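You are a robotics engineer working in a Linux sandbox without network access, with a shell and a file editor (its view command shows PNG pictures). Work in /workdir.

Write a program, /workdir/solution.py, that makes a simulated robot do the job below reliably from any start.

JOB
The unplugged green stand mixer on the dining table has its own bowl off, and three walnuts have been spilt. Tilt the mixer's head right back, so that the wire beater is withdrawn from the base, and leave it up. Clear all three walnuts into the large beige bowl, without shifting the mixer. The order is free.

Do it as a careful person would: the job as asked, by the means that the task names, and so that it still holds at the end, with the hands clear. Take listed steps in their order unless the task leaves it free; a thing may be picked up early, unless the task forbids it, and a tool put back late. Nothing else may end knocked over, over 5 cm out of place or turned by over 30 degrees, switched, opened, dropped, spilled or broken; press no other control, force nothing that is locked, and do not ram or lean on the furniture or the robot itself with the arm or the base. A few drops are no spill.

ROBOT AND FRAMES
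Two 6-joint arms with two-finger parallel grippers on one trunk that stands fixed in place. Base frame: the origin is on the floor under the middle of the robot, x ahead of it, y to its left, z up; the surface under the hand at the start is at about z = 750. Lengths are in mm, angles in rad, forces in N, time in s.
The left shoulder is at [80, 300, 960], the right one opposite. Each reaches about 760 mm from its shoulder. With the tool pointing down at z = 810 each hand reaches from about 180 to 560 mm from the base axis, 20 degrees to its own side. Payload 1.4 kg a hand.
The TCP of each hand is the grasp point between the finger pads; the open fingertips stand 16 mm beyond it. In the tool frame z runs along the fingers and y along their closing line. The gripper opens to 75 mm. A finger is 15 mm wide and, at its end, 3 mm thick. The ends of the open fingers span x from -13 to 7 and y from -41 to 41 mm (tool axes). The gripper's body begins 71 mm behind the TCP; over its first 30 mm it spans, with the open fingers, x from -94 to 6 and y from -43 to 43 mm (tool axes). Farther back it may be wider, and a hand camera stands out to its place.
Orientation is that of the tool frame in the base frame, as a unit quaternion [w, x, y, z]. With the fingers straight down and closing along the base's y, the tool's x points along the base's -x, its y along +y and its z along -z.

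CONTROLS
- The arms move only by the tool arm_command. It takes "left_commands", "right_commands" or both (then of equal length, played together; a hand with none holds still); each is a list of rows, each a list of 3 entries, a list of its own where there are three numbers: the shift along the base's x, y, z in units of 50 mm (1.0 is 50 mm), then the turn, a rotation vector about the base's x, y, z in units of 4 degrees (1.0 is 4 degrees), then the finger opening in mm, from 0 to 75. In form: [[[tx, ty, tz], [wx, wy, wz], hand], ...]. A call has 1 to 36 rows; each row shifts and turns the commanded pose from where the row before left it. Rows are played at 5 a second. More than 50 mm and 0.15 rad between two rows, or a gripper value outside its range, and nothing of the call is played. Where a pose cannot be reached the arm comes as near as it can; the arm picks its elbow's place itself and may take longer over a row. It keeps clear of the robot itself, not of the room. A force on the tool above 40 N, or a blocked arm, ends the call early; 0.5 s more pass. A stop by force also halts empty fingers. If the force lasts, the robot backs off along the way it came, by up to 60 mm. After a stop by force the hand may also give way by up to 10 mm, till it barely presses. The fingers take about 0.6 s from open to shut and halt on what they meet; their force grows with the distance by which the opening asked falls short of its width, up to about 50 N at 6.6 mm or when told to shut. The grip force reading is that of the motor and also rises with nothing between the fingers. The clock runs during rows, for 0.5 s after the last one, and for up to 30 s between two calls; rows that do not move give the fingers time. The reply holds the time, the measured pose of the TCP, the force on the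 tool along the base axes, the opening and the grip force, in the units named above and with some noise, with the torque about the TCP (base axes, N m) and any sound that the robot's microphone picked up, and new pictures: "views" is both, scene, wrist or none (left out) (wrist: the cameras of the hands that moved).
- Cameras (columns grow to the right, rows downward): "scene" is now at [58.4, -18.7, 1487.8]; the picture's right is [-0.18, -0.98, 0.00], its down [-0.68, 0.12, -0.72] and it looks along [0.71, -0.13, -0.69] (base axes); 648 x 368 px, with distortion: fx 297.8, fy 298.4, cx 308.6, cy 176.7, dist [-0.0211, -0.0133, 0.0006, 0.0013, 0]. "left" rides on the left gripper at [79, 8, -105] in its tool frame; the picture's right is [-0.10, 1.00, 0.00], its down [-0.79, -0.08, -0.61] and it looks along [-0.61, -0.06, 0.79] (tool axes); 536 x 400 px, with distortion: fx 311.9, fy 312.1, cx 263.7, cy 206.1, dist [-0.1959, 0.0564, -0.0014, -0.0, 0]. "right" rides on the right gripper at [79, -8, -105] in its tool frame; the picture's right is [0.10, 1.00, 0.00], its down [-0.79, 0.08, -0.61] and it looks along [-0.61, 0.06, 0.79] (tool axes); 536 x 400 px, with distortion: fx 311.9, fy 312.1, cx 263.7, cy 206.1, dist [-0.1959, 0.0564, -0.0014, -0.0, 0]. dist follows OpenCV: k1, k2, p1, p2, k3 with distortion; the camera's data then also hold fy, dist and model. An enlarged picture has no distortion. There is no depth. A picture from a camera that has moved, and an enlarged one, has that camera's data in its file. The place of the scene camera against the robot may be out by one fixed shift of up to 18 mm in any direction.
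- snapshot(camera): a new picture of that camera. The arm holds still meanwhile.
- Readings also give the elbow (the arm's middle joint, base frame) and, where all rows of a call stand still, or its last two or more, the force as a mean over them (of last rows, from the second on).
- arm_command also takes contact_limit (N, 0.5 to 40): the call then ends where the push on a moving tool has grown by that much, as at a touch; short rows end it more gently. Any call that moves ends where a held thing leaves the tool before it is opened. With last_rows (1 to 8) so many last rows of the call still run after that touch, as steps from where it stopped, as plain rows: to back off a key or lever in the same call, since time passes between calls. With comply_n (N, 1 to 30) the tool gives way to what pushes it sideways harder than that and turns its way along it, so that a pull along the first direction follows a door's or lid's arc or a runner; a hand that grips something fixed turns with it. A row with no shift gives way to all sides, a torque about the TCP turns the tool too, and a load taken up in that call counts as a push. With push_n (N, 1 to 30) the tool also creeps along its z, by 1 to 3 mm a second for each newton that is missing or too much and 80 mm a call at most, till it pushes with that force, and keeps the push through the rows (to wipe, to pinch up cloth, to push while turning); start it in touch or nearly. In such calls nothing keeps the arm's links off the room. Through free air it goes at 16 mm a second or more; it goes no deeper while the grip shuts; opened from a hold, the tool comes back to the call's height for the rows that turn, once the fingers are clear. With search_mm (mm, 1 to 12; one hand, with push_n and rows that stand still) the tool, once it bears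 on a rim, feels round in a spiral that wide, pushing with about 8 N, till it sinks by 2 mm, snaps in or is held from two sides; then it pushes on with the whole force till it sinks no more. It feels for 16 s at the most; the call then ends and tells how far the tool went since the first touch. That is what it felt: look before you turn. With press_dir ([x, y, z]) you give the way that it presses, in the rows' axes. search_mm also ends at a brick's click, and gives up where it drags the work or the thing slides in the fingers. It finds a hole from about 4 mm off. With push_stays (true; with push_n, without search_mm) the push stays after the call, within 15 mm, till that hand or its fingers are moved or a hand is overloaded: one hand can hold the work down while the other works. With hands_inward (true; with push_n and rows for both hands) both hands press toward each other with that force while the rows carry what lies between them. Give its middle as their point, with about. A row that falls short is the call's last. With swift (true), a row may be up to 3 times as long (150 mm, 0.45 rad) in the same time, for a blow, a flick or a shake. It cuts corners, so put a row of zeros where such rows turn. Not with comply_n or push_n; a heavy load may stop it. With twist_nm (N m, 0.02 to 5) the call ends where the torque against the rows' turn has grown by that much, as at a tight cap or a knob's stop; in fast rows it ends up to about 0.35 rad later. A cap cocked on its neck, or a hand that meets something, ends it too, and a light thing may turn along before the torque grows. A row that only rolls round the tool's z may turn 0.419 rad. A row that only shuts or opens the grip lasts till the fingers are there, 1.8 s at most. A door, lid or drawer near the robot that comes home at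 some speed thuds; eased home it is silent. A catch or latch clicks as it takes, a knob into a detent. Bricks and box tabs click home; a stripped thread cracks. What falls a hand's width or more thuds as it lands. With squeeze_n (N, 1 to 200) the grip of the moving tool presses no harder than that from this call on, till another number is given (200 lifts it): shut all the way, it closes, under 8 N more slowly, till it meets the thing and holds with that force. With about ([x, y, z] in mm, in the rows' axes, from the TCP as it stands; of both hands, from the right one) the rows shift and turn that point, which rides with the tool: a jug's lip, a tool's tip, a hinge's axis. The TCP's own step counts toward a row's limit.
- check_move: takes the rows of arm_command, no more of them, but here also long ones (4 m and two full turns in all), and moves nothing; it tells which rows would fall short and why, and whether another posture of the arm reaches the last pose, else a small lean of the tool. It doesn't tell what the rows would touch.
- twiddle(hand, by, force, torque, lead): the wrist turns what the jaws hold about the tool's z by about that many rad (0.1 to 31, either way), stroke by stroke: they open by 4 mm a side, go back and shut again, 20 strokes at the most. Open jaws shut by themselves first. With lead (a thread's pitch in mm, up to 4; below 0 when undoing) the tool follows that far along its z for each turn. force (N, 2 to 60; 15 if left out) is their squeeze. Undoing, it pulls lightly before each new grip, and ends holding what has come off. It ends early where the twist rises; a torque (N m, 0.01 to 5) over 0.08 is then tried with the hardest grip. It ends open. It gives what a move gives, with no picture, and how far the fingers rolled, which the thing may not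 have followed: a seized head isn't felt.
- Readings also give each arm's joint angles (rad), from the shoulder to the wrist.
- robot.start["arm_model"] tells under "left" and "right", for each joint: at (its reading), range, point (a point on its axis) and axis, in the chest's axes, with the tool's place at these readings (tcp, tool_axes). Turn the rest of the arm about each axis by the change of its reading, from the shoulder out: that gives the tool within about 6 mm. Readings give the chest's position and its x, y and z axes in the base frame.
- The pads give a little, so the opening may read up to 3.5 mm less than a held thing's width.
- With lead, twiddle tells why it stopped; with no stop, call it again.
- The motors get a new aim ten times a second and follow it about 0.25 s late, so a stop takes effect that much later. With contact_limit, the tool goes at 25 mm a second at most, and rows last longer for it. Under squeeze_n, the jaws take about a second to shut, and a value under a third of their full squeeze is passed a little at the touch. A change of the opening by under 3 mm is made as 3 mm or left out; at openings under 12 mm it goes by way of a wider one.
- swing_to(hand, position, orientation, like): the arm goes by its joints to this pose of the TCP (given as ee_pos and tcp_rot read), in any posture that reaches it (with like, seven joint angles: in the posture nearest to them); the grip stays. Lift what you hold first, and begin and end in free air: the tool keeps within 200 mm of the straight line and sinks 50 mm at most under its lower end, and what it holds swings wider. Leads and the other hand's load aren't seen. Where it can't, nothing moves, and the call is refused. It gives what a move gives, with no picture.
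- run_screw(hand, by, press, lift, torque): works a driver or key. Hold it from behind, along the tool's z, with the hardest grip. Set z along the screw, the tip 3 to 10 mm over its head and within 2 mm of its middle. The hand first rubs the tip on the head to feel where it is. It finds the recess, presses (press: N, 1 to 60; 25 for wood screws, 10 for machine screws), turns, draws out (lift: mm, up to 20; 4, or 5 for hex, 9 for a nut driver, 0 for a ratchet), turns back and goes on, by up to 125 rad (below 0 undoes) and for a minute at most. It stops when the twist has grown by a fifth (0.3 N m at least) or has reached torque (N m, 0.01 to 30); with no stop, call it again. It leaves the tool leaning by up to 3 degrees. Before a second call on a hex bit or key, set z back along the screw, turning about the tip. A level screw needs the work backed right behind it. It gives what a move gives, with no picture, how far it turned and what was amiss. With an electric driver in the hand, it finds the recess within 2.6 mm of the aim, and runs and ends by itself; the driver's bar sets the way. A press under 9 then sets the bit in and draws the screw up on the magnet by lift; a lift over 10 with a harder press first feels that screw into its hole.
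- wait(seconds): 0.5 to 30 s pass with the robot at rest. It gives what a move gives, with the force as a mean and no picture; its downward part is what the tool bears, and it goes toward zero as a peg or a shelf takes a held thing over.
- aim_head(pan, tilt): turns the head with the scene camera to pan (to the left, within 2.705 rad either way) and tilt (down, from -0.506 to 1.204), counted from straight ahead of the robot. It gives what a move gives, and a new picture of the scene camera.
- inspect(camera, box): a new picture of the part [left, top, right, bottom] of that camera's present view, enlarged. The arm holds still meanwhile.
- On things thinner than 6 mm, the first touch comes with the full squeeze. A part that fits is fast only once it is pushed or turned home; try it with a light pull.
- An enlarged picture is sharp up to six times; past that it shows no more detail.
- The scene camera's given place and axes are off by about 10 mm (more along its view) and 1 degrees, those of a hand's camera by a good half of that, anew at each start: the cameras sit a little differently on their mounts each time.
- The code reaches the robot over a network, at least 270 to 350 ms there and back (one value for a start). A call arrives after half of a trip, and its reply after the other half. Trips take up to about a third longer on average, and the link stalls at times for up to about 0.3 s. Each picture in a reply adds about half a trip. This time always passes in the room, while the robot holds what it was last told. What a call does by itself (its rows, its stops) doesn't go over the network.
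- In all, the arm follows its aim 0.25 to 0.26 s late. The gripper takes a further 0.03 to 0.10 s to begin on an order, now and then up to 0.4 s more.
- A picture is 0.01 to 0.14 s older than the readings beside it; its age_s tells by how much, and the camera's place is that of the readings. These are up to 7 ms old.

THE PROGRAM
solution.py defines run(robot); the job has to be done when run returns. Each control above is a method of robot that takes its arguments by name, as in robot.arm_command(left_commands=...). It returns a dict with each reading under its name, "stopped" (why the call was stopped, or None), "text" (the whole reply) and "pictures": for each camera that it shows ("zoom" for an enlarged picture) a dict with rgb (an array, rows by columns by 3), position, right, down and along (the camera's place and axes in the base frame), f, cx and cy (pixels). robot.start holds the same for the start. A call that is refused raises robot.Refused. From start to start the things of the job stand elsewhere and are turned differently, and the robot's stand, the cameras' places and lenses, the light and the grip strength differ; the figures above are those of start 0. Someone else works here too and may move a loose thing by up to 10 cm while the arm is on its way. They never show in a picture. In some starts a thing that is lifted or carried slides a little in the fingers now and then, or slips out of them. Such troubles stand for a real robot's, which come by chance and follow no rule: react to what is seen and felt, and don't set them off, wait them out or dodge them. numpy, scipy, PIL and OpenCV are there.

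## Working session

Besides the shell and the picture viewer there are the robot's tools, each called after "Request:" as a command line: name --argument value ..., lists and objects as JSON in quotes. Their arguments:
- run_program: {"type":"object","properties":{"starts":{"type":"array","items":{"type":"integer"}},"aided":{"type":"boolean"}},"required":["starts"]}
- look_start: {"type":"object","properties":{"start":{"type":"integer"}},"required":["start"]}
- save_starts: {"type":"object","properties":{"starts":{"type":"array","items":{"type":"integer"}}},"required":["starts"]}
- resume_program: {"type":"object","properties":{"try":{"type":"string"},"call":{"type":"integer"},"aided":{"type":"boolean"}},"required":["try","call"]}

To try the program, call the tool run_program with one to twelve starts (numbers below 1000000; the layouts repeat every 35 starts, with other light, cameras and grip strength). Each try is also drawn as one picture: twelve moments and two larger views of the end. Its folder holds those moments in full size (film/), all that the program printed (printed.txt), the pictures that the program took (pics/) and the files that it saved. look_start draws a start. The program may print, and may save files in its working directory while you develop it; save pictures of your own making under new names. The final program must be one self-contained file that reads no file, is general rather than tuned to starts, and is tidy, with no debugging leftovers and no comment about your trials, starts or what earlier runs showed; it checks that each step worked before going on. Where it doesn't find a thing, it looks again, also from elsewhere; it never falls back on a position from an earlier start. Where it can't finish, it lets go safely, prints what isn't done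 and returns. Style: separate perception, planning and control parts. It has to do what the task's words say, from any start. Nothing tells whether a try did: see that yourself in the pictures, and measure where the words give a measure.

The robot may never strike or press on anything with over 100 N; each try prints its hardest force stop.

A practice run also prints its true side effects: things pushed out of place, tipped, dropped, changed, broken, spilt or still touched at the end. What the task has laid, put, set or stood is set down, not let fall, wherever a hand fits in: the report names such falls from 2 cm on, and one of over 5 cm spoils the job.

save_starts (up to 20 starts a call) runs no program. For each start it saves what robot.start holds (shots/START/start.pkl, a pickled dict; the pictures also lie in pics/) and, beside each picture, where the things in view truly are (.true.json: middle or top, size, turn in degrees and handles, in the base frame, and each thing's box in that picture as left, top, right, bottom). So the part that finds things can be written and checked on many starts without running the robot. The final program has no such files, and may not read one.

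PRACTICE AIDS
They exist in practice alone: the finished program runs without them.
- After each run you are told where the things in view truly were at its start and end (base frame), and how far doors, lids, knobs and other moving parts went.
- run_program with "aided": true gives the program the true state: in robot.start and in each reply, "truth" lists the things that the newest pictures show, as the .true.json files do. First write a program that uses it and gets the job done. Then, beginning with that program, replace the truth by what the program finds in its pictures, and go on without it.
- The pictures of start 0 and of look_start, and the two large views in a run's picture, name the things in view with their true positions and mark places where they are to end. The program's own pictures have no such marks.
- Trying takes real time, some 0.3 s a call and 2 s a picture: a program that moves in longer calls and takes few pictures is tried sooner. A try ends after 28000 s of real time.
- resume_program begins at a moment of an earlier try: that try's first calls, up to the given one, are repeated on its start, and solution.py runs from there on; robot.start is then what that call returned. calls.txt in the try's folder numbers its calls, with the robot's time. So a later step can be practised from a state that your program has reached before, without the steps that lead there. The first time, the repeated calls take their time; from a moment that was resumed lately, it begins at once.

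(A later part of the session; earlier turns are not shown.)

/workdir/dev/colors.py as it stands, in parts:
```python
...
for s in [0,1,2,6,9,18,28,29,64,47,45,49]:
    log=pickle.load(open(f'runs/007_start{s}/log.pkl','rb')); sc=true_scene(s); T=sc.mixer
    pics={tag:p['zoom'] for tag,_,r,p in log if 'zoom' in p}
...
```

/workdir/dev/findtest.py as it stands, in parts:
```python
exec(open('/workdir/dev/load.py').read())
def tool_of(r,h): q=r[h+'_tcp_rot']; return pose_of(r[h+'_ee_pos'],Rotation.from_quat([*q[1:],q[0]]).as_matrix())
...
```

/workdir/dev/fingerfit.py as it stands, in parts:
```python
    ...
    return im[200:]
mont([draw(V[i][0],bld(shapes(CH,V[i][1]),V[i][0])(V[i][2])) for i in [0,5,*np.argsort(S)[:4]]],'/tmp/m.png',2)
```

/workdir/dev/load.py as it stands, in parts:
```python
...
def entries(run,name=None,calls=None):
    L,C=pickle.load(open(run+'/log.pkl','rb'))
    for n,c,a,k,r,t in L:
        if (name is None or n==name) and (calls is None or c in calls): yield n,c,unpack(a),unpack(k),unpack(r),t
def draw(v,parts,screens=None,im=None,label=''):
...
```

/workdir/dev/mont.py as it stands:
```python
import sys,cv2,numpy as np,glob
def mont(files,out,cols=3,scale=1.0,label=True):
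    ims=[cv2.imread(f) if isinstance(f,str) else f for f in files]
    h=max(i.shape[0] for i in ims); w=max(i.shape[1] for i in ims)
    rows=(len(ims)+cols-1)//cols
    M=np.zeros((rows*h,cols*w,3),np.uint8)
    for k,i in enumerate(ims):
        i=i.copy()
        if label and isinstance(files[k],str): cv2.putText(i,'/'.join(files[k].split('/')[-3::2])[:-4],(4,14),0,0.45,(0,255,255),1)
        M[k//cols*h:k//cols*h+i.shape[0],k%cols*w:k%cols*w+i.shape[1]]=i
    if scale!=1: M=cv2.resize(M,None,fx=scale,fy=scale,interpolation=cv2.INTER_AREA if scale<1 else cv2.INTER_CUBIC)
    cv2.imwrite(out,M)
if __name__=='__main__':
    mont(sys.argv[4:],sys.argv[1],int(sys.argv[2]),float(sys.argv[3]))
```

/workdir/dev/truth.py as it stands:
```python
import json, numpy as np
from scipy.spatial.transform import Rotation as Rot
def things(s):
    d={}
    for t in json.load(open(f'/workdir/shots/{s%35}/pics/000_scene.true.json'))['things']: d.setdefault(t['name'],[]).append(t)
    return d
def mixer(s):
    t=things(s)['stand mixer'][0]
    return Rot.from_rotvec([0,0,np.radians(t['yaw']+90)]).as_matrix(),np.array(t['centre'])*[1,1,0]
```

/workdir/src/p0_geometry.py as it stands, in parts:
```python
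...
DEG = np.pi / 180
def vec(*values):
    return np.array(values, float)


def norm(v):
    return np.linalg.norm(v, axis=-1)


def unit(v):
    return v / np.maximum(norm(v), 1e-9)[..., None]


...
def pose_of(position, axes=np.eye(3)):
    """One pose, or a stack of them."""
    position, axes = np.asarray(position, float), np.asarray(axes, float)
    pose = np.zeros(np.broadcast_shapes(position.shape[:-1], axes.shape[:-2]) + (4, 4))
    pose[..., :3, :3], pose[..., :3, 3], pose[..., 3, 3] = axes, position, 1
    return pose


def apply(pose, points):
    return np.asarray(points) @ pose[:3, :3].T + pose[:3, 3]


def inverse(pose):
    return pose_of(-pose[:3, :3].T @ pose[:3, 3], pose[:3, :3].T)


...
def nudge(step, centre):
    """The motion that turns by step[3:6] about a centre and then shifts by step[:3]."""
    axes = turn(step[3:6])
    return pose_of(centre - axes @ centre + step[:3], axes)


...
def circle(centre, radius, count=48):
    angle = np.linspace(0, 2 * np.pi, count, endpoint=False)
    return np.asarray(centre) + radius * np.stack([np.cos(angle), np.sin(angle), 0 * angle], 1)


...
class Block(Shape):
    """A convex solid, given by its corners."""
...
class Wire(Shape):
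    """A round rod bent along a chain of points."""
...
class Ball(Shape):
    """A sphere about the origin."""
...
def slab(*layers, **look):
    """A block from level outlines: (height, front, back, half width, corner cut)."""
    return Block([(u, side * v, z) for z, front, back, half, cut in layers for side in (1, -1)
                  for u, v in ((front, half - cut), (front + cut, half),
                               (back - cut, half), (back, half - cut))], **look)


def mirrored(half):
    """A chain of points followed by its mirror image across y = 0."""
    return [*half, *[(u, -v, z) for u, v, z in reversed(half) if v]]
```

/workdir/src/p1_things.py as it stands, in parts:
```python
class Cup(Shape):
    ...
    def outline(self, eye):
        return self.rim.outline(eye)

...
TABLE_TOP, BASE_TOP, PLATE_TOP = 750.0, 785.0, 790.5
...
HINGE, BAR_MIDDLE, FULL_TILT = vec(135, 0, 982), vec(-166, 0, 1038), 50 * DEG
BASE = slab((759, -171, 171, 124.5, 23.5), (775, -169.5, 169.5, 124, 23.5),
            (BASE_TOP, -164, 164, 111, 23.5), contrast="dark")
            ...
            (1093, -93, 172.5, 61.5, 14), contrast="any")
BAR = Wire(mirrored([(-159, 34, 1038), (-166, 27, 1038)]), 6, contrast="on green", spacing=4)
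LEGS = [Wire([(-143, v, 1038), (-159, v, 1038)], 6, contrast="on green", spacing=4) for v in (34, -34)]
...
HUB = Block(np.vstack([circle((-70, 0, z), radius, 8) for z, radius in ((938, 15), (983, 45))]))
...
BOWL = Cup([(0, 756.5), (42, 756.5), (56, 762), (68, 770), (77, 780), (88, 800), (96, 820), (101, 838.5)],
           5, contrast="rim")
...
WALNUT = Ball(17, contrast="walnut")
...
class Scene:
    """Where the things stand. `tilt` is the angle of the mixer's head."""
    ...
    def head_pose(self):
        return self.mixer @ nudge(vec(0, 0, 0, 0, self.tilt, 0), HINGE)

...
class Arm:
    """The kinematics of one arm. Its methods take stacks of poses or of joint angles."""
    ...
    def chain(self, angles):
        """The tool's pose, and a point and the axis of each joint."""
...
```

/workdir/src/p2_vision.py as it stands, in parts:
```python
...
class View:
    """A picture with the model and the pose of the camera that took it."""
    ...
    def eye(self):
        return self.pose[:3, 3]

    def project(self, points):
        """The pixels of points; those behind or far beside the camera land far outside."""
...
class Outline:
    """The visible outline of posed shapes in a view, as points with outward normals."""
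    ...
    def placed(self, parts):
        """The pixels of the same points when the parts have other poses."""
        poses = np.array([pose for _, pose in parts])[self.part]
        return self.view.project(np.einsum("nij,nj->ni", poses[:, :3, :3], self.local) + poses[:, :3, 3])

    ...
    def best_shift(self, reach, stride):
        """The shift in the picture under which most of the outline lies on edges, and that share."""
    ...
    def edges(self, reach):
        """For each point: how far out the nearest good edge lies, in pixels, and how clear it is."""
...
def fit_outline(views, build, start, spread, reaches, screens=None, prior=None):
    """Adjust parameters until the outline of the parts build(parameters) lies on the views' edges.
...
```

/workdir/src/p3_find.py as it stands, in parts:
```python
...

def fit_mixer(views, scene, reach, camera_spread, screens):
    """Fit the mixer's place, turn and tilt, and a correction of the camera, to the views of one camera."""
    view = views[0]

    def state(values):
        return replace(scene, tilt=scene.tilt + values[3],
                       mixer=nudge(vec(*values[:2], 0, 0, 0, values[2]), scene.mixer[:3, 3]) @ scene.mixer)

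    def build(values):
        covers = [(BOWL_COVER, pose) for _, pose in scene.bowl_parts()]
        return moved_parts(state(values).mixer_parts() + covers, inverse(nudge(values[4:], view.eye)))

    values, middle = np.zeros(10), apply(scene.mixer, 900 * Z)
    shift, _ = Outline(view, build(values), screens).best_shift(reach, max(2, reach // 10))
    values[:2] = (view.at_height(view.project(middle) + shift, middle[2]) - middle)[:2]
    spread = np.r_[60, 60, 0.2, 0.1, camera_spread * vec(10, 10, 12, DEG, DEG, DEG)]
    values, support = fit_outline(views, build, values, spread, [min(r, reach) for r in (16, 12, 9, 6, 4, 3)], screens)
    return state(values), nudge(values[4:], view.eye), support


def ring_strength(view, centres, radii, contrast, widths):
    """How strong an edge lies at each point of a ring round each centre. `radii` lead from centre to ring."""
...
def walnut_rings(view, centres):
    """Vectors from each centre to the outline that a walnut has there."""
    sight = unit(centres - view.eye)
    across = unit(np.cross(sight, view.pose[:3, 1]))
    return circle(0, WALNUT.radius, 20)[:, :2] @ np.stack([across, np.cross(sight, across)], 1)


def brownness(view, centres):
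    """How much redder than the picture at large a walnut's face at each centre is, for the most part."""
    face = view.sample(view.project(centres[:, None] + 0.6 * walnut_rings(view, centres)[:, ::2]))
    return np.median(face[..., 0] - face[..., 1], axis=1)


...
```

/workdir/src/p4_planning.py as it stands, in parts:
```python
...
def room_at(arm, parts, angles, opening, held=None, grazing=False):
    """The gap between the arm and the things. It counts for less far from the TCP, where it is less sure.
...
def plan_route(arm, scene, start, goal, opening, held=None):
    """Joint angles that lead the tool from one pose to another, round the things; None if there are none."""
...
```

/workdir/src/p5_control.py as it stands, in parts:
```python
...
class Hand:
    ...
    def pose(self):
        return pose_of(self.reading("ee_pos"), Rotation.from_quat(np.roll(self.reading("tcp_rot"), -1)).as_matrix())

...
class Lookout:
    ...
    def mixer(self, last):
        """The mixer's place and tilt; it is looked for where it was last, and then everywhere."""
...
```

View /tmp/m2.png

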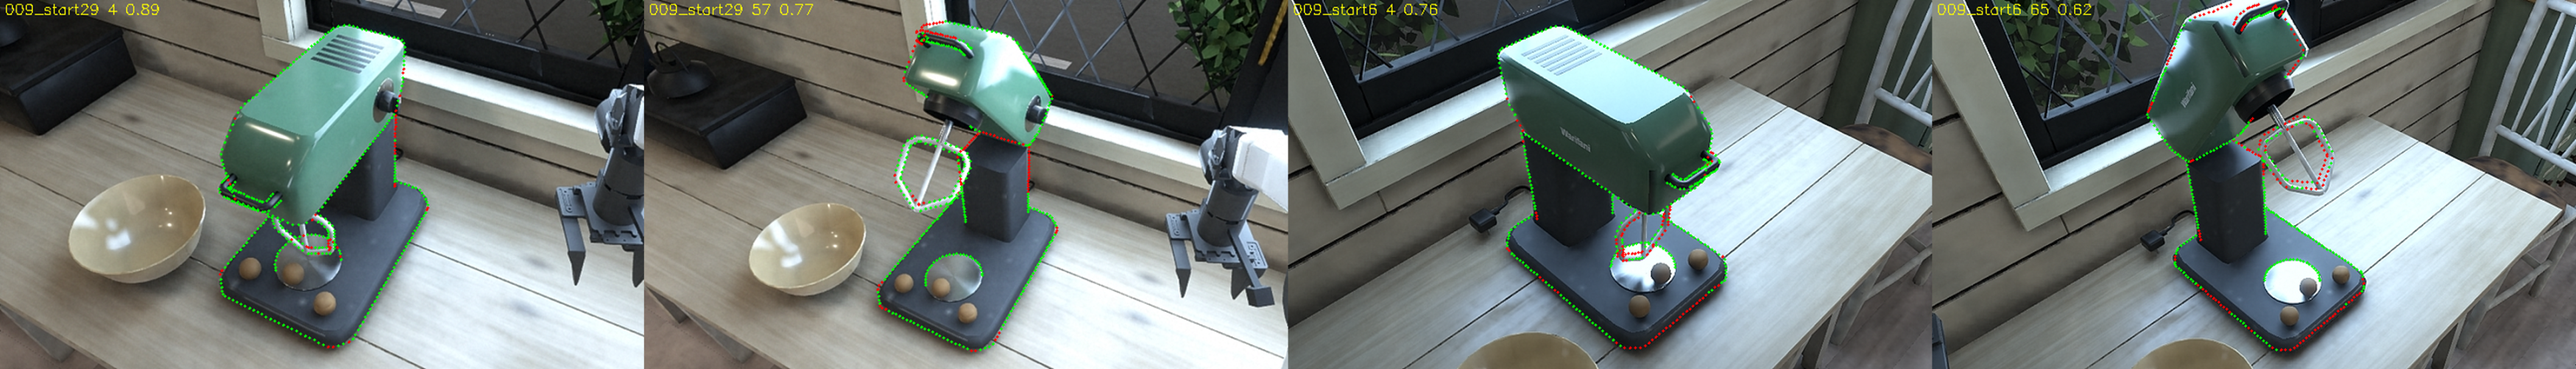

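```bash
cd /workdir && cat > dev/geomfit2.py <<'E'
exec(open('/workdir/dev/load.py').read())
from scipy.spatial import cKDTree
G=dict(b0l=171,b0w=124.5,b1z=775,b1l=169.5,b1w=124,b2l=164,b2w=111,bc=23.5,
 z0=980,f0=-142,z1=1063,f1=-143,z2=1096,f2=-98,b2=165,z3=1080,b3=178,z4=1020,b4=172,b0=141,hw=62,ci=10,cw=10,
 lv=34,lc=7,bu=-166,br=6,dr=54,tz=818,lw=50,lz=848,uw=54,uz=902,tw=39,tz2=917,wr=4.5,cf=53,cb=154,cw2=54,cc=8)
try: G.update(pickle.load(open('dev/G2.pkl','rb')))
except Exception: pass
def inset(P,d):
    P=np.array(P,float); e=unit(np.roll(P,-1,0)-P); n=e[:,::-1]*(1,-1); m=n+np.roll(n,1,0)
    return P+d*m/(1+(n*np.roll(n,1,0)).sum(1))[:,None]
def shapes(g,tilt):
    g=type('g',(),g); I=np.eye(4); H=Scene(I,tilt).head_pose()
    prof=[(g.f0,g.z0),(g.f1,g.z1),(g.f2,g.z2),(g.b2,g.z2),(g.b3,g.z3),(g.b4,g.z4),(g.b0,g.z0)]
    head=Block([(u,s*w,z) for P,w in((prof,g.hw-g.cw),(inset(prof,g.ci),g.hw)) for u,z in P for s in(1,-1)],contrast='any')
    return [(slab((759,-g.b0l,g.b0l,g.b0w,g.bc),(g.b1z,-g.b1l,g.b1l,g.b1w,g.bc),(785,-g.b2l,g.b2l,g.b2w,g.bc),contrast='dark'),I),(head,H),
     (Wire(mirrored([(g.f1-3,g.lv,1038),(g.bu+g.lc,g.lv,1038),(g.bu,g.lv-g.lc,1038)]),g.br,contrast='on green',spacing=4),H),
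     (Block(np.vstack([circle((-70,0,790.5),g.dr,32),circle((-70,0,785),g.dr,32)]),contrast='light'),I),
     (Wire(mirrored([(-70,3,g.tz2),(-70,g.tw,g.tz2),(-70,g.uw,g.uz),(-70,g.lw,g.lz),(-70,0,g.tz)]),g.wr,contrast='light'),H),
     (slab((785,g.cf,g.cb,g.cw2,g.cc),(974,g.cf,g.cb,g.cw2,g.cc),contrast='dark'),I),(HUB,H)]
def nuts(t,T): return [(Ball(17,contrast='walnut'),pose_of(c)) for c in((-130,70,799),(-130,-70,799),(-110,0,804.5)) if t is None or any(norm(apply(T,c)-x['centre'])<3 for x in t if x['name']=='walnut')]
runs=[]
for s in [0,1,2,6,9,18,28,29,64,47,45,49]:
    log=pickle.load(open(f'runs/007_start{s}/log.pkl','rb')); M,C=truth.mixer(s); T=pose_of(C,M)
    runs.append([s,[View(p['zoom'],inverse(T)) for tag,_,r,p in log if tag in('all','base','head')],np.zeros(6),0.,nuts(None,T),24])
for run,s in (('008_start2',2),('009_start2',2),('009_start0',0),('009_start6',6),('009_start29',29)):
    M,C=truth.mixer(s); T=pose_of(C,M)
    try: E=list(entries('runs/'+run))
    except Exception as e: print(run,e); continue
    n0=len(runs)
    for n,c,a,k,r,t in [e for e in E if e[0]=='align'][:3]:
        v=a[0]; v.pose=inverse(r[0]@a[1][0][1])@v.pose
        runs.append(['%s h%d'%(run,c),[v],np.zeros(6),0.,nuts(None,T)+[(p,inverse(r[0]@a[1][0][1])@q) for p,q in a[1][-3:]],4])
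    for n,c,a,k,r,t in [e for e in E if e[0]=='fit_mixer'][1:2]:
        v=a[0][0]; v.pose=inverse(T)@v.read_pose
        runs.append(['%s r%d'%(run,c),[v],np.zeros(6),49.9*DEG,nuts(t,T),24])
sp=vec(15,15,15,.02,.02,.02)
bld=lambda P,r: (lambda x:[(p,nudge(x,r[1][0].eye)@t) for p,t in P+r[4]])
for r in runs:
    v=r[1][0]; base=shapes(G,r[3]); sh,sc=Outline(v,base+r[4]).best_shift(r[5],3 if r[5]>4 else 1); r[2][3:]=v.pose[:3,:3]@vec(-sh[1],sh[0],0)/v.focal[0]
    r[2],sup=fit_outline(r[1],bld(base,r),r[2],sp,[10,8,6,4,3],prior=np.zeros(6)); print(r[0],sh,round(sc,2),r[2]*[1,1,1,57,57,57],round(sup,2))
keys=list(G)
for it,reach in enumerate([8,6,5,4,3,3]):
    PP={t:(shapes(G,t),[shapes({**G,k:G[k]+.2},t) for k in keys]) for t in {r[3] for r in runs}}; A=[];B=[];W=[]
    for i,r in enumerate(runs):
      s,vs,x=r[:3]; P0,Ps=PP[r[3]]
      N=nudge(x,vs[0].eye); eye=apply(inverse(N),vs[0].eye)
      def dense(p,t):
        sp0=p.spacing; p.spacing=1.; l,n=p.outline(apply(inverse(t),eye)); p.spacing=sp0; return apply(t,l),n@t[:3,:3].T
      sig=lambda p: p.corners if isinstance(p,Block) else np.r_[p.starts.ravel(),p.ends.ravel(),p.radius]
      D={(k,j):dense(*P[j]) for k,P in enumerate(Ps) for j in range(6) if not np.array_equal(sig(P[j][0]),sig(P0[j][0]))}
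      trees={kj:cKDTree(unit(d[0]-eye)) for kj,d in D.items()}
      for v in vs:
        o=Outline(v,bld(P0,r)(x)); off,cl=o.edges(reach); J=np.zeros((len(off),len(keys)+6*len(runs)),np.float32)
        for k in range(6): J[:,len(keys)+6*i+k]=((o.placed(bld(P0,r)(x+1e-3*sp*np.eye(6)[k]))-o.pixels)*o.normals).sum(1)*1e3
        for (k,j),d in D.items():
          m=o.part==j
          if not m.any(): continue
          pts=apply(P0[j][1],o.local[m]); _,ix=trees[k,j].query(unit(pts-eye))
          J[m,k]=np.clip(((d[0][ix]-pts)*d[1][ix]).sum(1)/.2,-2,2)*v.focal[0]/((apply(N,pts)-v.eye)@v.pose[:3,2])
        A.append(J);B.append(off);W.append(cl*(1 if r[5]>4 and r[3]==0 else 2))
    A=np.vstack(A).astype(float);B=np.concatenate(B);W=np.concatenate(W); d=np.zeros(A.shape[1])
    pr=np.r_[np.full(len(keys),1/2**2),np.ones(6*len(runs))]; x0=np.r_[np.zeros(len(keys)),np.concatenate([-r[2]/sp for r in runs])]
    for tol in(4,3,2,1.2,1,1)[:3+it]:
        w=.1*W/(1+((B-A@d)/tol)**2)**2; d=np.linalg.solve(A.T@(w[:,None]*A)+np.diag(pr),A.T@(w*B)+pr*x0)
    for k,dd in zip(keys,d): G[k]+=dd
    for i,r in enumerate(runs): r[2]=r[2]+d[len(keys)+6*i:][:6]*sp
    print(np.median(abs(B-A@d)),{k:round(float(v),1) for k,v in G.items()} if it==5 else '')
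pickle.dump(G,open('dev/G2.pkl','wb'))
for r in runs[12:]: print(r[0],r[2]*[1,1,1,57,57,57])
mont([draw(r[1][0],bld(shapes(G,r[3]),r)(r[2])) for r in runs if str(r[0]).startswith(('009_start6','009_start29'))and 1][2:],'/tmp/m.png',3)
E
time python3 dev/geomfit2.py
```

```text
0 [6 9] 0.82 [  5.   -5.9 -24.8  -0.    0.1  -0.3] 0.81
1 [ 3 12] 0.8 [  7.5   6.7 -22.9   0.3   0.3  -1.4] 0.84
2 [0 3] 0.91 [-2.4 -2.5 -7.4 -0.4 -0.2  0.6] 0.81
6 [-3  0] 0.76 [ 8.5 14.1 -2.1 -0.1 -0.6 -1.3] 0.67
9 [-9 15] 0.74 [ -1.    4.5 -13.6   0.8   0.1   0.2] 0.6
18 [6 9] 0.69 [ 14.4  -1.7 -21.   -0.1   0.4  -1.3] 0.67
28 [15 12] 0.84 [-12.4 -19.2   7.4  -0.3   0.8  -0.1] 0.81
29 [0 6] 0.87 [ -3.   -1.8 -11.8   0.7   0.6  -1. ] 0.73
64 [ 3 12] 0.85 [ -9.2 -10.5 -14.2   0.5   0.1  -0.6] 0.71
47 [0 6] 0.75 [  5.8  -8.3 -20.5   0.    0.    0.3] 0.59
45 [6 0] 0.89 [-10.1  -0.5  -2.3  -0.2  -0.7  -0.8] 0.8
49 [-6  3] 0.83 [ 14.2   0.5 -22.6  -0.2   0.    0.6] 0.8
008_start2 h28 [ 0 -1] 0.75 [ 4.9  5.   1.7 -0.6  0.6 -0.3] 0.79
008_start2 h33 [ 1 -1] 0.64 [ 6.2  4.8  2.3 -0.6  0.9 -0.6] 0.73
008_start2 h36 [ 0 -1] 0.61 [ 2.   3.9  1.5 -0.6  0.9 -0.4] 0.74
008_start2 r8 [0 6] 0.6 [-0.5 -7.6 -7.3  0.1 -0.   0.6] 0.56
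009_start2 h8 [ 1 -1] 0.78 [ 4.3  3.5  1.7 -0.5  0.5 -0.1] 0.81
009_start2 h12 [ 1 -1] 0.61 [ 5.   4.2  1.9 -0.6  0.8 -0.3] 0.69
009_start2 h17 [ 0 -1] 0.6 [ 1.7  4.3  1.6 -0.6  1.  -0.5] 0.78
009_start2 r70 [0 3] 0.9 [ -1.8  -4.1 -12.7  -0.6  -0.5   0.8] 0.83
009_start0 h9 [-1  0] 0.72 [ 4.4  1.8 -2.4 -0.5  0.   0. ] 0.81
009_start0 h12 [ 0 -1] 0.55 [ 4.6  4.2 -2.1 -0.7  0.2 -0.4] 0.64
009_start0 h16 [ 1 -1] 0.51 [ 2.9  4.3 -1.8 -0.6  0.4 -0.5] 0.68
009_start0 r66 [ 6 12] 0.81 [  8.   -7.  -28.5  -0.1   0.1  -0.1] 0.84
009_start6 h8 [1 0] 0.81 [ 1.6  1.1 -1.1 -0.1 -0.  -0.1] 0.82
009_start6 h11 [1 0] 0.75 [ 1.4 -1.7 -1.3  0.2 -0.1  0.1] 0.74
009_start6 h14 [ 1 -1] 0.67 [ 3.1 -1.1 -0.7  0.3  0.1  0. ] 0.69
009_start6 r65 [ 0 -3] 0.79 [ 3.  12.5 -1.1 -0.3 -0.6 -0.7] 0.73
009_start29 h8 [ 0 -1] 0.74 [ 3.2  2.5 -1.3 -0.5  0.1 -0.1] 0.79
009_start29 h11 [ 0 -1] 0.66 [ 2.3  1.7 -1.7 -0.3 -0.1 -0.1] 0.72
009_start29 h14 [ 0 -1] 0.58 [ 1.   1.6 -1.5 -0.4 -0.   0. ] 0.64
009_start29 r57 [-3  6] 0.81 [ -1.7   1.5 -12.    1.    0.6  -0.9] 0.79
0.6124905803681101 
0.5088550018273106 
0.4719916164858803 
0.4584141883888211 
0.4454475015651822 
0.44373798708197965 {'b0l': 170.7, 'b0w': 124.4, 'b1z': 775.7, 'b1l': 168.5, 'b1w': 123.8, 'b2l': 164.8, 'b2w': 110.3, 'bc': 22.5, 'z0': 979.1, 'f0': -133.3, 'z1': 1059.3, 'f1': -135.7, 'z2': 1098.8, 'f2': -87.7, 'b2': 162.6, 'z3': 1078.8, 'b3': 163.3, 'z4': 1025.2, 'b4': 156.9, 'b0': 130.1, 'hw': 61.0, 'ci': 4.6, 'cw': 12.8, 'lv': 33.8, 'lc': 6.7, 'bu': -166.7, 'br': 5.7, 'dr': 54.3, 'tz': 809.6, 'lw': 49.9, 'lz': 847.7, 'uw': 54.0, 'uz': 902.9, 'tw': 36.4, 'tz2': 916.8, 'wr': 4.9, 'cf': 52.4, 'cb': 153.3, 'cw2': 52.8, 'cc': 8.2}
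008_start2 h28 [ 4.4  0.8  1.9 -0.1  0.4 -0.1]
008_start2 h33 [ 4.4  0.6  2.  -0.1  0.5 -0.1]
008_start2 h36 [ 0.6  0.7  1.1 -0.   0.3 -0.1]
008_start2 r8 [ 0.5 -6.4 -6.  -0.   0.1  0.6]
009_start2 h8 [ 4.   1.1  1.9 -0.1  0.4 -0.1]
009_start2 h12 [ 4.4  0.7  1.9 -0.1  0.5 -0.1]
009_start2 h17 [ 0.2  0.6  1.2 -0.   0.3 -0. ]
009_start2 r70 [-0.4 -2.9 -6.  -0.6 -0.2  0.7]
009_start0 h9 [ 4.4 -0.2 -2.2 -0.2 -0.   0.1]
009_start0 h12 [ 3.7  0.2 -2.1 -0.2 -0.   0. ]
009_start0 h16 [ 1.4  0.7 -1.9 -0.2 -0.  -0.1]
009_start0 r66 [  6.6  -7.5 -24.4  -0.    0.1  -0.1]
009_start6 h8 [ 2.1  0.9 -1.2  0.1  0.  -0.2]
009_start6 h11 [ 2.9 -0.6 -1.1  0.2  0.1  0. ]
009_start6 h14 [ 3.6 -0.1 -0.7  0.2  0.2 -0.1]
009_start6 r65 [ 5.4 11.6 -1.1 -0.3 -0.5 -0.8]
009_start29 h8 [ 3.7  0.6 -0.8 -0.2  0.1 -0. ]
009_start29 h11 [ 3.4  0.5 -1.  -0.2  0.1 -0. ]
009_start29 h14 [ 1.8  0.3 -1.1 -0.1  0.1  0. ]
009_start29 r57 [ 1.2  1.9 -8.8  0.8  0.8 -0.8]
real	0m17.058s
user	0m17.608s
sys	0m1.095s
```

View /tmp/m.png

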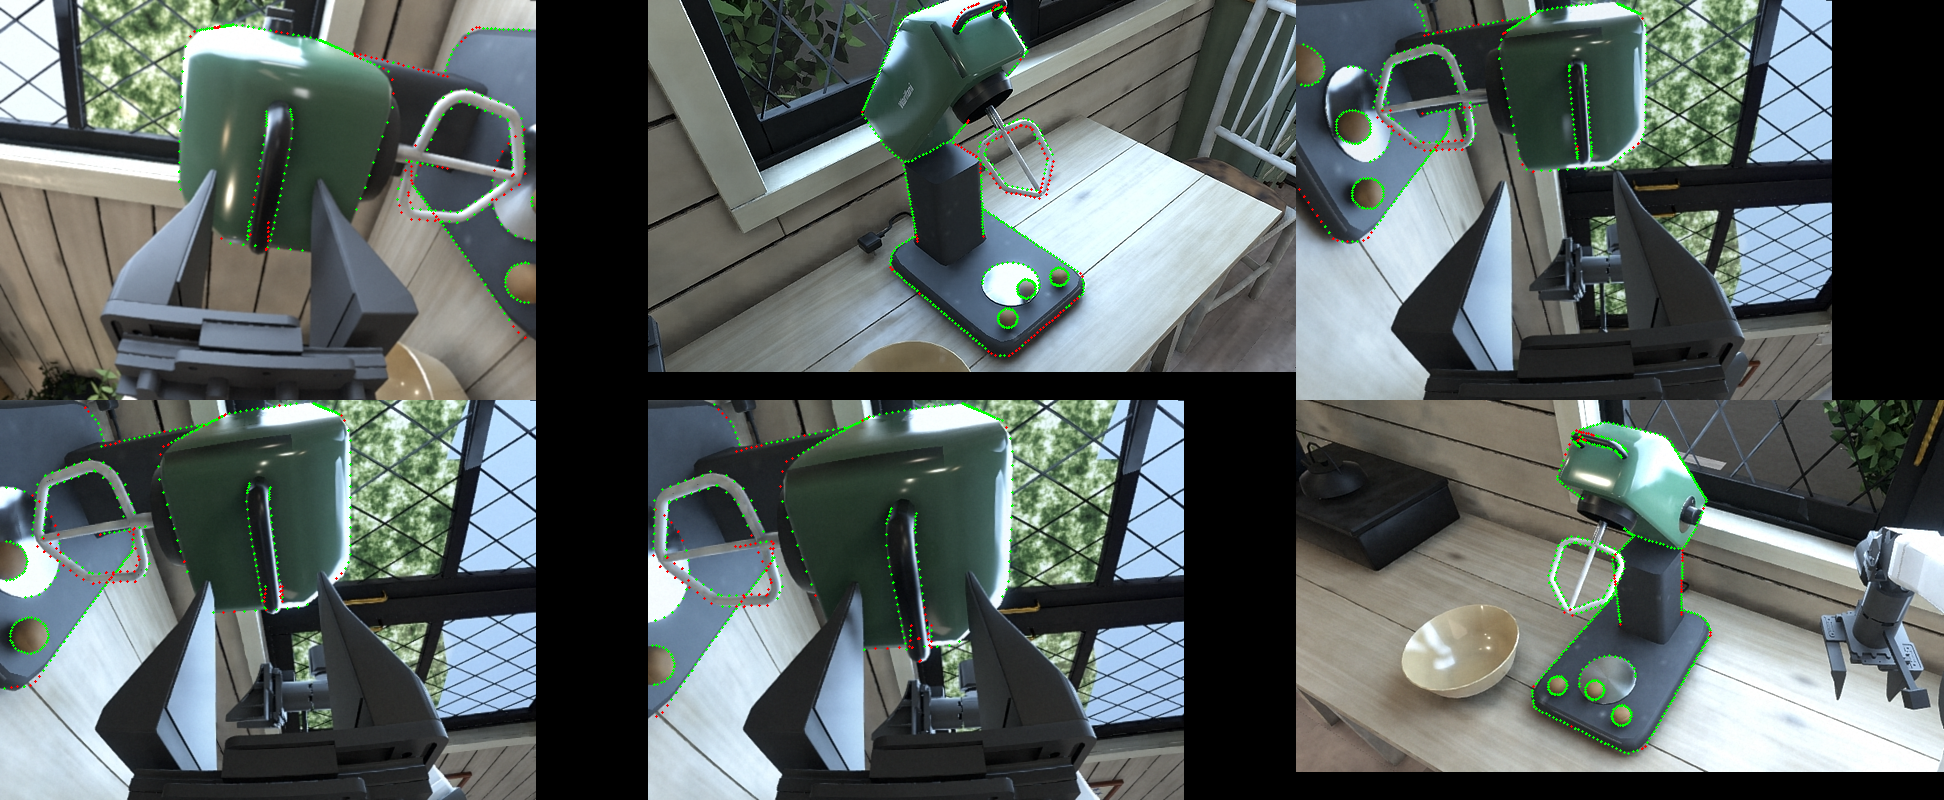

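```bash
cd /workdir && python3 dev/geomfit2.py | tail -21 | head -1;  python3 dev/geomfit2.py | tail -21
```

```text
0.4420810223033113 {'b0l': 170.7, 'b0w': 124.3, 'b1z': 775.7, 'b1l': 168.4, 'b1w': 123.8, 'b2l': 164.7, 'b2w': 109.7, 'bc': 22.4, 'z0': 979.4, 'f0': -133.9, 'z1': 1059.8, 'f1': -134.2, 'z2': 1098.3, 'f2': -88.8, 'b2': 163.3, 'z3': 1079.1, 'b3': 159.5, 'z4': 1025.1, 'b4': 157.3, 'b0': 127.2, 'hw': 61.0, 'ci': 4.3, 'cw': 16.5, 'lv': 33.8, 'lc': 6.9, 'bu': -166.7, 'br': 5.7, 'dr': 54.2, 'tz': 809.5, 'lw': 49.9, 'lz': 847.8, 'uw': 54.0, 'uz': 903.7, 'tw': 34.5, 'tz2': 916.9, 'wr': 4.8, 'cf': 52.1, 'cb': 153.1, 'cw2': 52.8, 'cc': 8.4}
0.44307295224894233 {'b0l': 170.7, 'b0w': 124.3, 'b1z': 775.7, 'b1l': 168.4, 'b1w': 123.8, 'b2l': 164.5, 'b2w': 109.2, 'bc': 22.5, 'z0': 979.4, 'f0': -133.8, 'z1': 1059.9, 'f1': -133.4, 'z2': 1098.1, 'f2': -89.1, 'b2': 163.6, 'z3': 1079.6, 'b3': 157.5, 'z4': 1024.9, 'b4': 157.5, 'b0': 127.0, 'hw': 61.0, 'ci': 4.1, 'cw': 16.9, 'lv': 33.8, 'lc': 6.9, 'bu': -166.4, 'br': 5.7, 'dr': 54.2, 'tz': 809.5, 'lw': 49.9, 'lz': 847.8, 'uw': 54.1, 'uz': 904.1, 'tw': 32.7, 'tz2': 917.1, 'wr': 4.8, 'cf': 52.0, 'cb': 153.2, 'cw2': 52.7, 'cc': 8.4}
008_start2 h28 [ 3.8  0.7  1.5 -0.1  0.3 -0. ]
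008_start2 h33 [ 3.8  0.5  1.8 -0.1  0.4 -0. ]
008_start2 h36 [ 0.2  0.5  0.9 -0.   0.2 -0. ]
008_start2 r8 [ 0.7 -5.9 -5.5 -0.1  0.1  0.6]
009_start2 h8 [ 3.5  1.   1.5 -0.1  0.3 -0.1]
009_start2 h12 [ 3.8  0.5  1.6 -0.   0.3 -0. ]
009_start2 h17 [-0.1  0.5  1.  -0.   0.2 -0. ]
009_start2 r70 [-0.3 -2.8 -5.9 -0.6 -0.2  0.7]
009_start0 h9 [ 3.7 -0.4 -2.6 -0.2 -0.1  0.1]
009_start0 h12 [ 3.   0.1 -2.3 -0.2 -0.1  0. ]
009_start0 h16 [ 0.8  0.5 -2.  -0.1 -0.1 -0. ]
009_start0 r66 [  6.5  -7.5 -24.4  -0.    0.1  -0.1]
009_start6 h8 [ 1.8  0.9 -1.4  0.1 -0.  -0.2]
009_start6 h11 [ 2.3 -0.6 -1.3  0.2  0.   0. ]
009_start6 h14 [ 3.3  0.1 -0.7  0.2  0.2 -0.1]
009_start6 r65 [ 5.3 11.5 -1.  -0.3 -0.5 -0.8]
009_start29 h8 [ 3.   0.4 -1.1 -0.1  0.  -0. ]
009_start29 h11 [ 2.8  0.5 -1.2 -0.2  0.   0. ]
009_start29 h14 [ 1.2  0.2 -1.1 -0.1 -0.   0. ]
009_start29 r57 [ 1.5  1.5 -8.8  0.8  0.8 -0.8]
```

```bash
cd /workdir && cat > /tmp/a.py <<'E'
exec(open('/workdir/dev/load.py').read())
ims=[]
for run,calls in (('009_start0',None),('009_start6',None)):
    E=[e for e in entries('runs/'+run,'find_walnuts') if e[2][0].distortion.any() and e[3].get('height_spread')==15]
    print(run,[(e[1],len(e[4])) for e in E])
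    bad=[e for e in E if not e[4]]
    for n,c,a,k,r,t in bad[:2]+bad[-1:]:
        v,places=a[0],a[1]; ctr=places.mean(0)
        im=draw(v,[(WALNUT,pose_of(ctr)),*a[3]],label='%s %d'%(run,c))
        b=brownness(v,places); sc=ring_strength(v,places,walnut_rings(v,places),'walnut',(0.08,0.2)).mean(1)
        i=sc.argmax(); cen,sup=fit_outline([v],lambda c:[(WALNUT,pose_of(c)),*a[3]],places[i],(15,15,15),[12,4,3])
        print(c,'max brown %.3f'%b.max(),'best ring %.2f'%sc[i],places[i]-ctr,'fit',cen-ctr,'sup %.2f'%sup,'brown %.3f'%brownness(v,cen[None])[0],'median',np.median(v.rgb.reshape(-1,3),0),'walnut',v.rgb[tuple(v.project(cen).astype(int)[::-1])])
        ims.append(draw(v,[(WALNUT,pose_of(cen)),*a[3]],im=im))
mont(ims,'/tmp/m2.png',3)
E
python3 /tmp/a.py
```

```text
009_start0 [(70, 1), (73, 1), (78, 0), (86, 1), (91, 0), (99, 1), (104, 1), (109, 0), (117, 1), (119, 1), (124, 0), (132, 1), (137, 0), (145, 1), (150, 0), (158, 1), (163, 1), (168, 0), (176, 1), (180, 0), (188, 1), (193, 0), (201, 1), (204, 0), (212, 1), (215, 1), (220, 0), (228, 1), (233, 0), (241, 1), (244, 0), (252, 1), (256, 1), (261, 0), (269, 1), (274, 0)]
78 max brown 0.234 best ring 0.83 [ 8.  0. -2.] fit [ 6.7  1.4 -0.3] sup 0.61 brown 0.226 median [69. 70. 67.] walnut [64 49 30]
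91 max brown 0.257 best ring 0.83 [ 2.5  5.  -2.5] fit [ 2.6  5.3 -1.3] sup 0.67 brown 0.238 median [80. 83. 77.] walnut [63 47 30]
274 max brown 0.256 best ring 0.83 [ 0.   2.5 -2.5] fit [ 0.3  3.2 -0.8] sup 0.64 brown 0.240 median [85. 88. 82.] walnut [72 54 35]
009_start6 [(69, 1), (74, 1), (79, 1), (99, 1), (104, 1), (109, 1), (129, 1), (133, 1), (138, 1), (158, 1), (163, 0), (171, 1), (176, 1), (181, 1), (201, 1), (203, 0), (211, 1), (216, 1), (221, 1), (241, 1), (243, 0), (251, 1), (253, 0), (261, 1), (266, 0), (274, 1), (276, 0), (284, 1), (286, 0), (294, 1), (299, 0), (307, 1), (309, 0), (317, 1), (322, 1), (327, 0)]
163 max brown 0.238 best ring 0.82 [10.  0. -5.] fit [10.7 -0.5 -3.5] sup 0.69 brown 0.236 median [77. 81. 78.] walnut [67 51 34]
203 max brown 0.241 best ring 0.81 [ 5.  -2.5 -2.5] fit [ 6.3 -2.4 -0.7] sup 0.69 brown 0.226 median [85. 88. 86.] walnut [69 53 35]
327 max brown 0.239 best ring 0.83 [-4. -6.  2.] fit [-7.6 -7.1  3.3] sup 0.67 brown 0.227 median [56. 57. 55.] walnut [71 53 35]
```

View /tmp/m2.png

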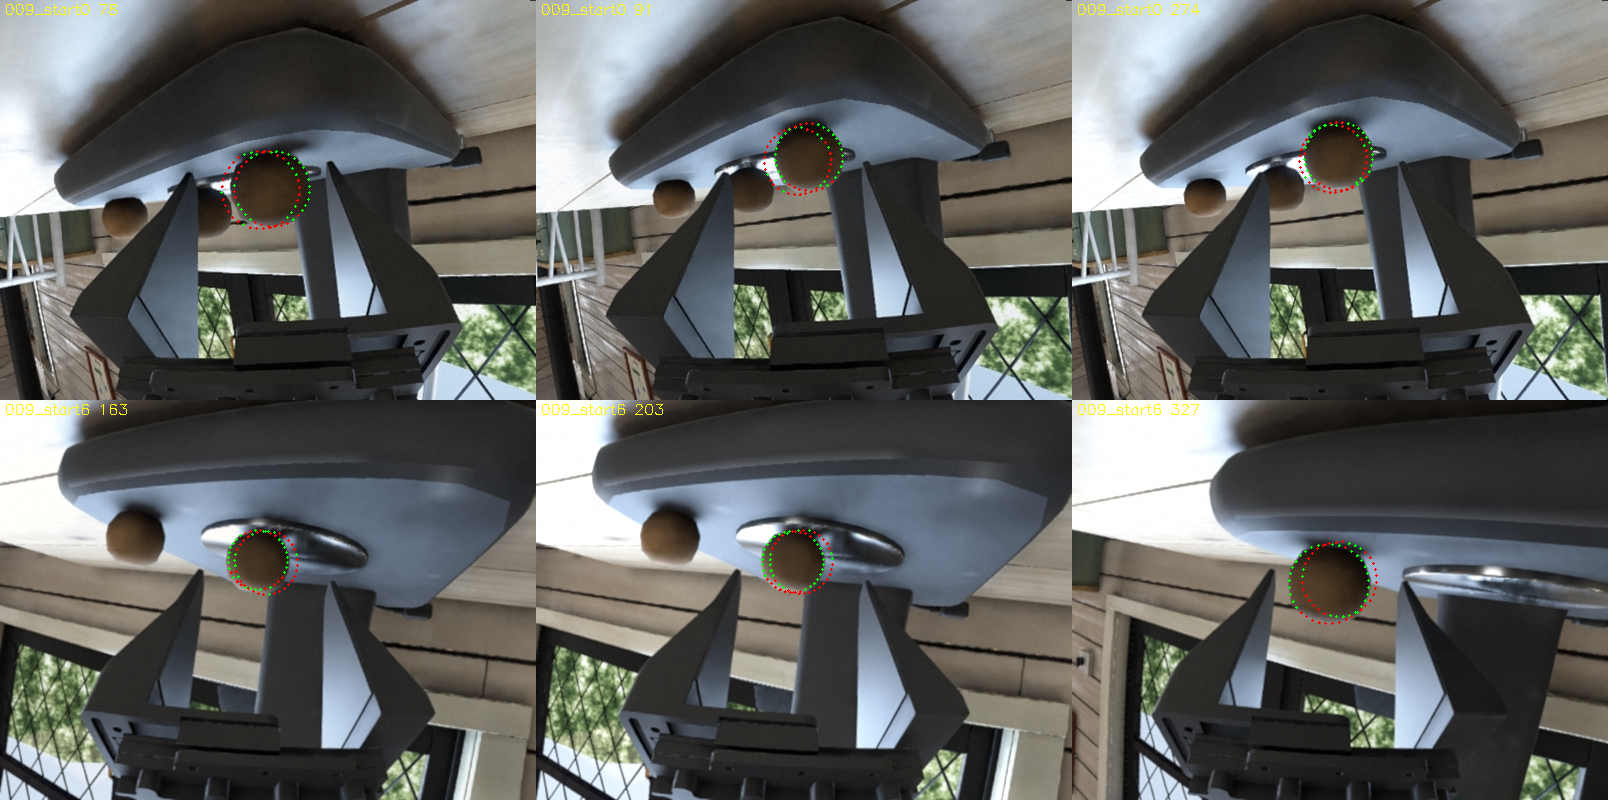

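```bash
cd /workdir && python3 - <<'E'
s=open('src/p1_things.py').read()
a=s.index("BASE = slab("); b=s.index("SHAFT = ")
s=s[:a]+'''BASE = slab((759, -171, 171, 124.5, 22.5), (775.5, -168.5, 168.5, 124, 22.5),
            (BASE_TOP, -164.5, 164.5, 110, 22.5), contrast="dark")
PLATE = Block(np.vstack([circle((-70, 0, z), 54, 24) for z in (BASE_TOP, PLATE_TOP)]), contrast="light")
COLUMN = slab(*[(z, 52, 153, 53, 8.5) for z in (BASE_TOP, 974)], contrast="dark")
HEAD = Block([(u, side * half, z) for side in (1, -1) for half, profile in (
    (46, ((-134, 979.5), (-134, 1060), (-89, 1098), (163, 1098), (158, 1025), (127, 979.5))),
    (61, ((-130, 983.5), (-130, 1058), (-87.5, 1094), (158, 1094), (154, 1026), (125, 983.5))))
    for u, z in profile], contrast="any")
BAR = Wire(mirrored([(-159, 34, 1038), (-166, 27, 1038)]), 5.7, contrast="on green", spacing=4)
LEGS = [Wire([(-137, v, 1038), (-159, v, 1038)], 5.7, contrast="on green", spacing=4) for v in (34, -34)]
BEATER = Wire(mirrored([(-70, 3, 917), (-70, 35, 917), (-70, 54, 904), (-70, 50, 848), (-70, 0, 809.5)]),
              4.8, contrast="light")
'''+s[b:]
open('src/p1_things.py','w').write(s)
E
cat > /tmp/a.py <<'E'
exec(open('/workdir/dev/load.py').read())
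ims=[]
for run in ('009_start6','009_start2'):
    E=[e for e in entries('runs/'+run,'find_bowl') if e[2][0].distortion.any() and 'height_spread' in e[3]]
    for n,c,a,k,r,t in E:
        ims.append(draw(a[0],[(BOWL,pose_of(r[0])),*a[5]],label='%s %d %.2f'%(run,c,r[1])))
mont(ims,'/tmp/m2.png',3)
L,C=pickle.load(open('runs/009_start6/log.pkl','rb'))
def tool_of(r,h): q=r[h+'_tcp_rot']; return pose_of(r[h+'_ee_pos'],Rotation.from_quat([*q[1:],q[0]]).as_matrix())
arm=Arm('right')
for c in(85,115):
    a,b=tool_of(C[c-1][2],'right'),tool_of(C[c][2],'right'); print(a[:3,3],b[:3,3])
    sc=[e for e in entries('runs/009_start6','find_bowl') if e[1]==c+2][0][2][1]
    p=plan_route(arm,sc,a,b,33,vec(-2,0,7)); print(len(p)); 
    print(room_at(arm,[(BOWL,pose_of(vec(399,123,0)))],p,33,vec(-2,0,7)))
    print(arm.chain(p)[0][:,2,3])
E
python3 /tmp/a.py
```

```text
[569.6 -49.5 799. ] [383.1  78.4 880.5]
15
[38.9 34.4 29.8 26.4 24.5 24.5 24.3 21.9 12.8  5.8  3.3  9.2 16.9 28.3 37. ]
[799.  806.  813.  820.1 827.2 834.4 841.6 848.8 856.1 863.5 866.7 870.  873.4 876.9 880.5]
[569.3 -49.8 799. ] [363.4  62.2 882.3]
16
[38.8 34.1 29.3 25.8 24.1 24.4 23.6 19.7 10.5  5.   3.7  7.9 11.9 17.7 22.8 25.4]
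[799.  806.  813.2 820.3 827.5 834.8 842.1 849.4 856.8 864.2 867.  869.9 872.9 875.9 879.1 882.3]
```

View /tmp/m2.png

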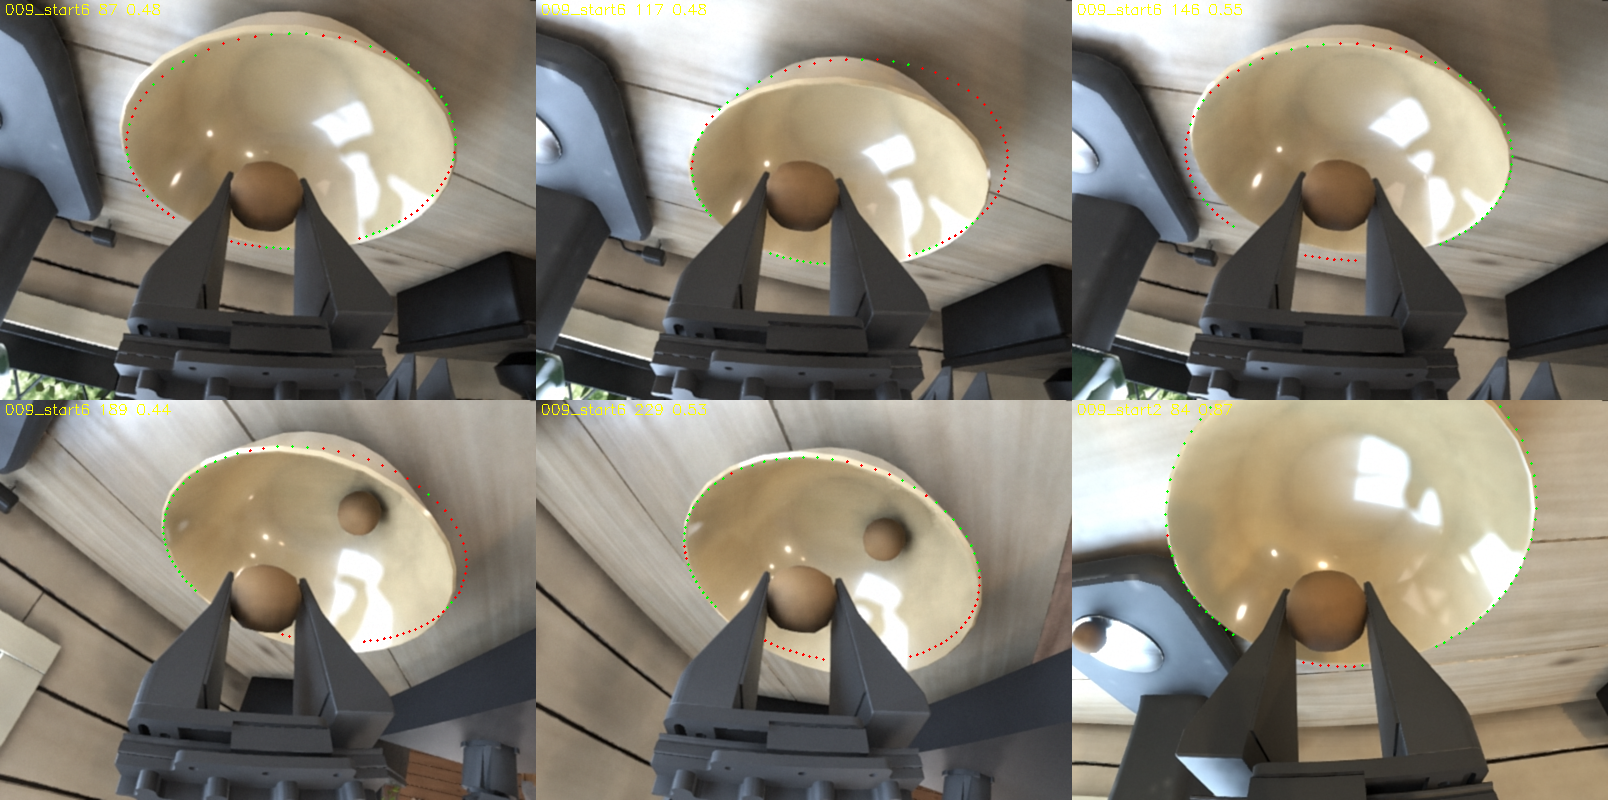

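```bash
cd /workdir
cat > /tmp/a.py <<'E'
exec(open('/workdir/dev/load.py').read())
class Egg(Ball):
    def __init__(s,r,h,**k): super().__init__(r,**k); s.sc=vec(1,1,h/r)
    def outline(s,eye):
        p,n=super().outline(eye/s.sc); return p*s.sc,unit(n/s.sc)
V=[]
for run in ('009_start0','009_start6','009_start2'):
    E=[e for e in entries('runs/'+run,'find_walnuts') if e[2][0].distortion.any() and e[3].get('height_spread')==15][:16]
    for n,c,a,k,r,t in E:
        v,places=a[0],a[1]; sc=ring_strength(v,places,walnut_rings(v,places),'walnut',(0.08,0.2)).mean(1)
        V.append((run,c,v,places[sc.argmax()],a[3]))
for name,W in (('ball17',Ball(17,contrast='walnut')),('egg15.5',Egg(17,15.5,contrast='walnut')),('egg16',Egg(17,16,contrast='walnut')),('egg15',Egg(17,15,contrast='walnut'))):
    R=[fit_outline([v],lambda c:[(W,pose_of(c)),*cov],p,(15,15,15),[10,4,3]) for _,_,v,p,cov in V]
    print(name,np.mean([r[1] for r in R]),np.min([r[1] for r in R]),np.mean([norm(r[0]-x[2].eye) for r,x in zip(R,V)]))
ims=[]
W=Egg(17,15.5,contrast='walnut')
for run,c,v,p,cov in [V[i] for i in (2,8,18,21,26,30,34,33)]:
    cen,s=fit_outline([v],lambda c:[(W,pose_of(c)),*cov],p,(15,15,15),[10,4,3]); o=Outline(v,[(W,pose_of(cen))]); px=v.project(cen).astype(int)
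    im=cv2.resize(v.rgb[px[1]-55:px[1]+55,px[0]-55:px[0]+55,::-1],None,fx=3,fy=3,interpolation=cv2.INTER_CUBIC)
    for q in o.pixels: cv2.circle(im,tuple(((q-px+55.5)*3).astype(int)),1,(0,255,0),-1)
    ims.append(im)
mont(ims,'/tmp/m2.png',4)
import json
print({tuple(t['foot_top_z']) for s in range(35) for t in truth.things(s)['batter bowl']})
E
python3 /tmp/a.py
```

```text
ball17 0.8958333333333334 0.5833333333333334 178.91261632691484
egg15.5 0.835648148148148 0.6944444444444444 175.00769947017605
egg16 0.8796296296296298 0.6666666666666666 175.76555847996852
egg15 0.7754629629629628 0.5277777777777778 174.44914158134608
{(750.0, 841.0)}
```

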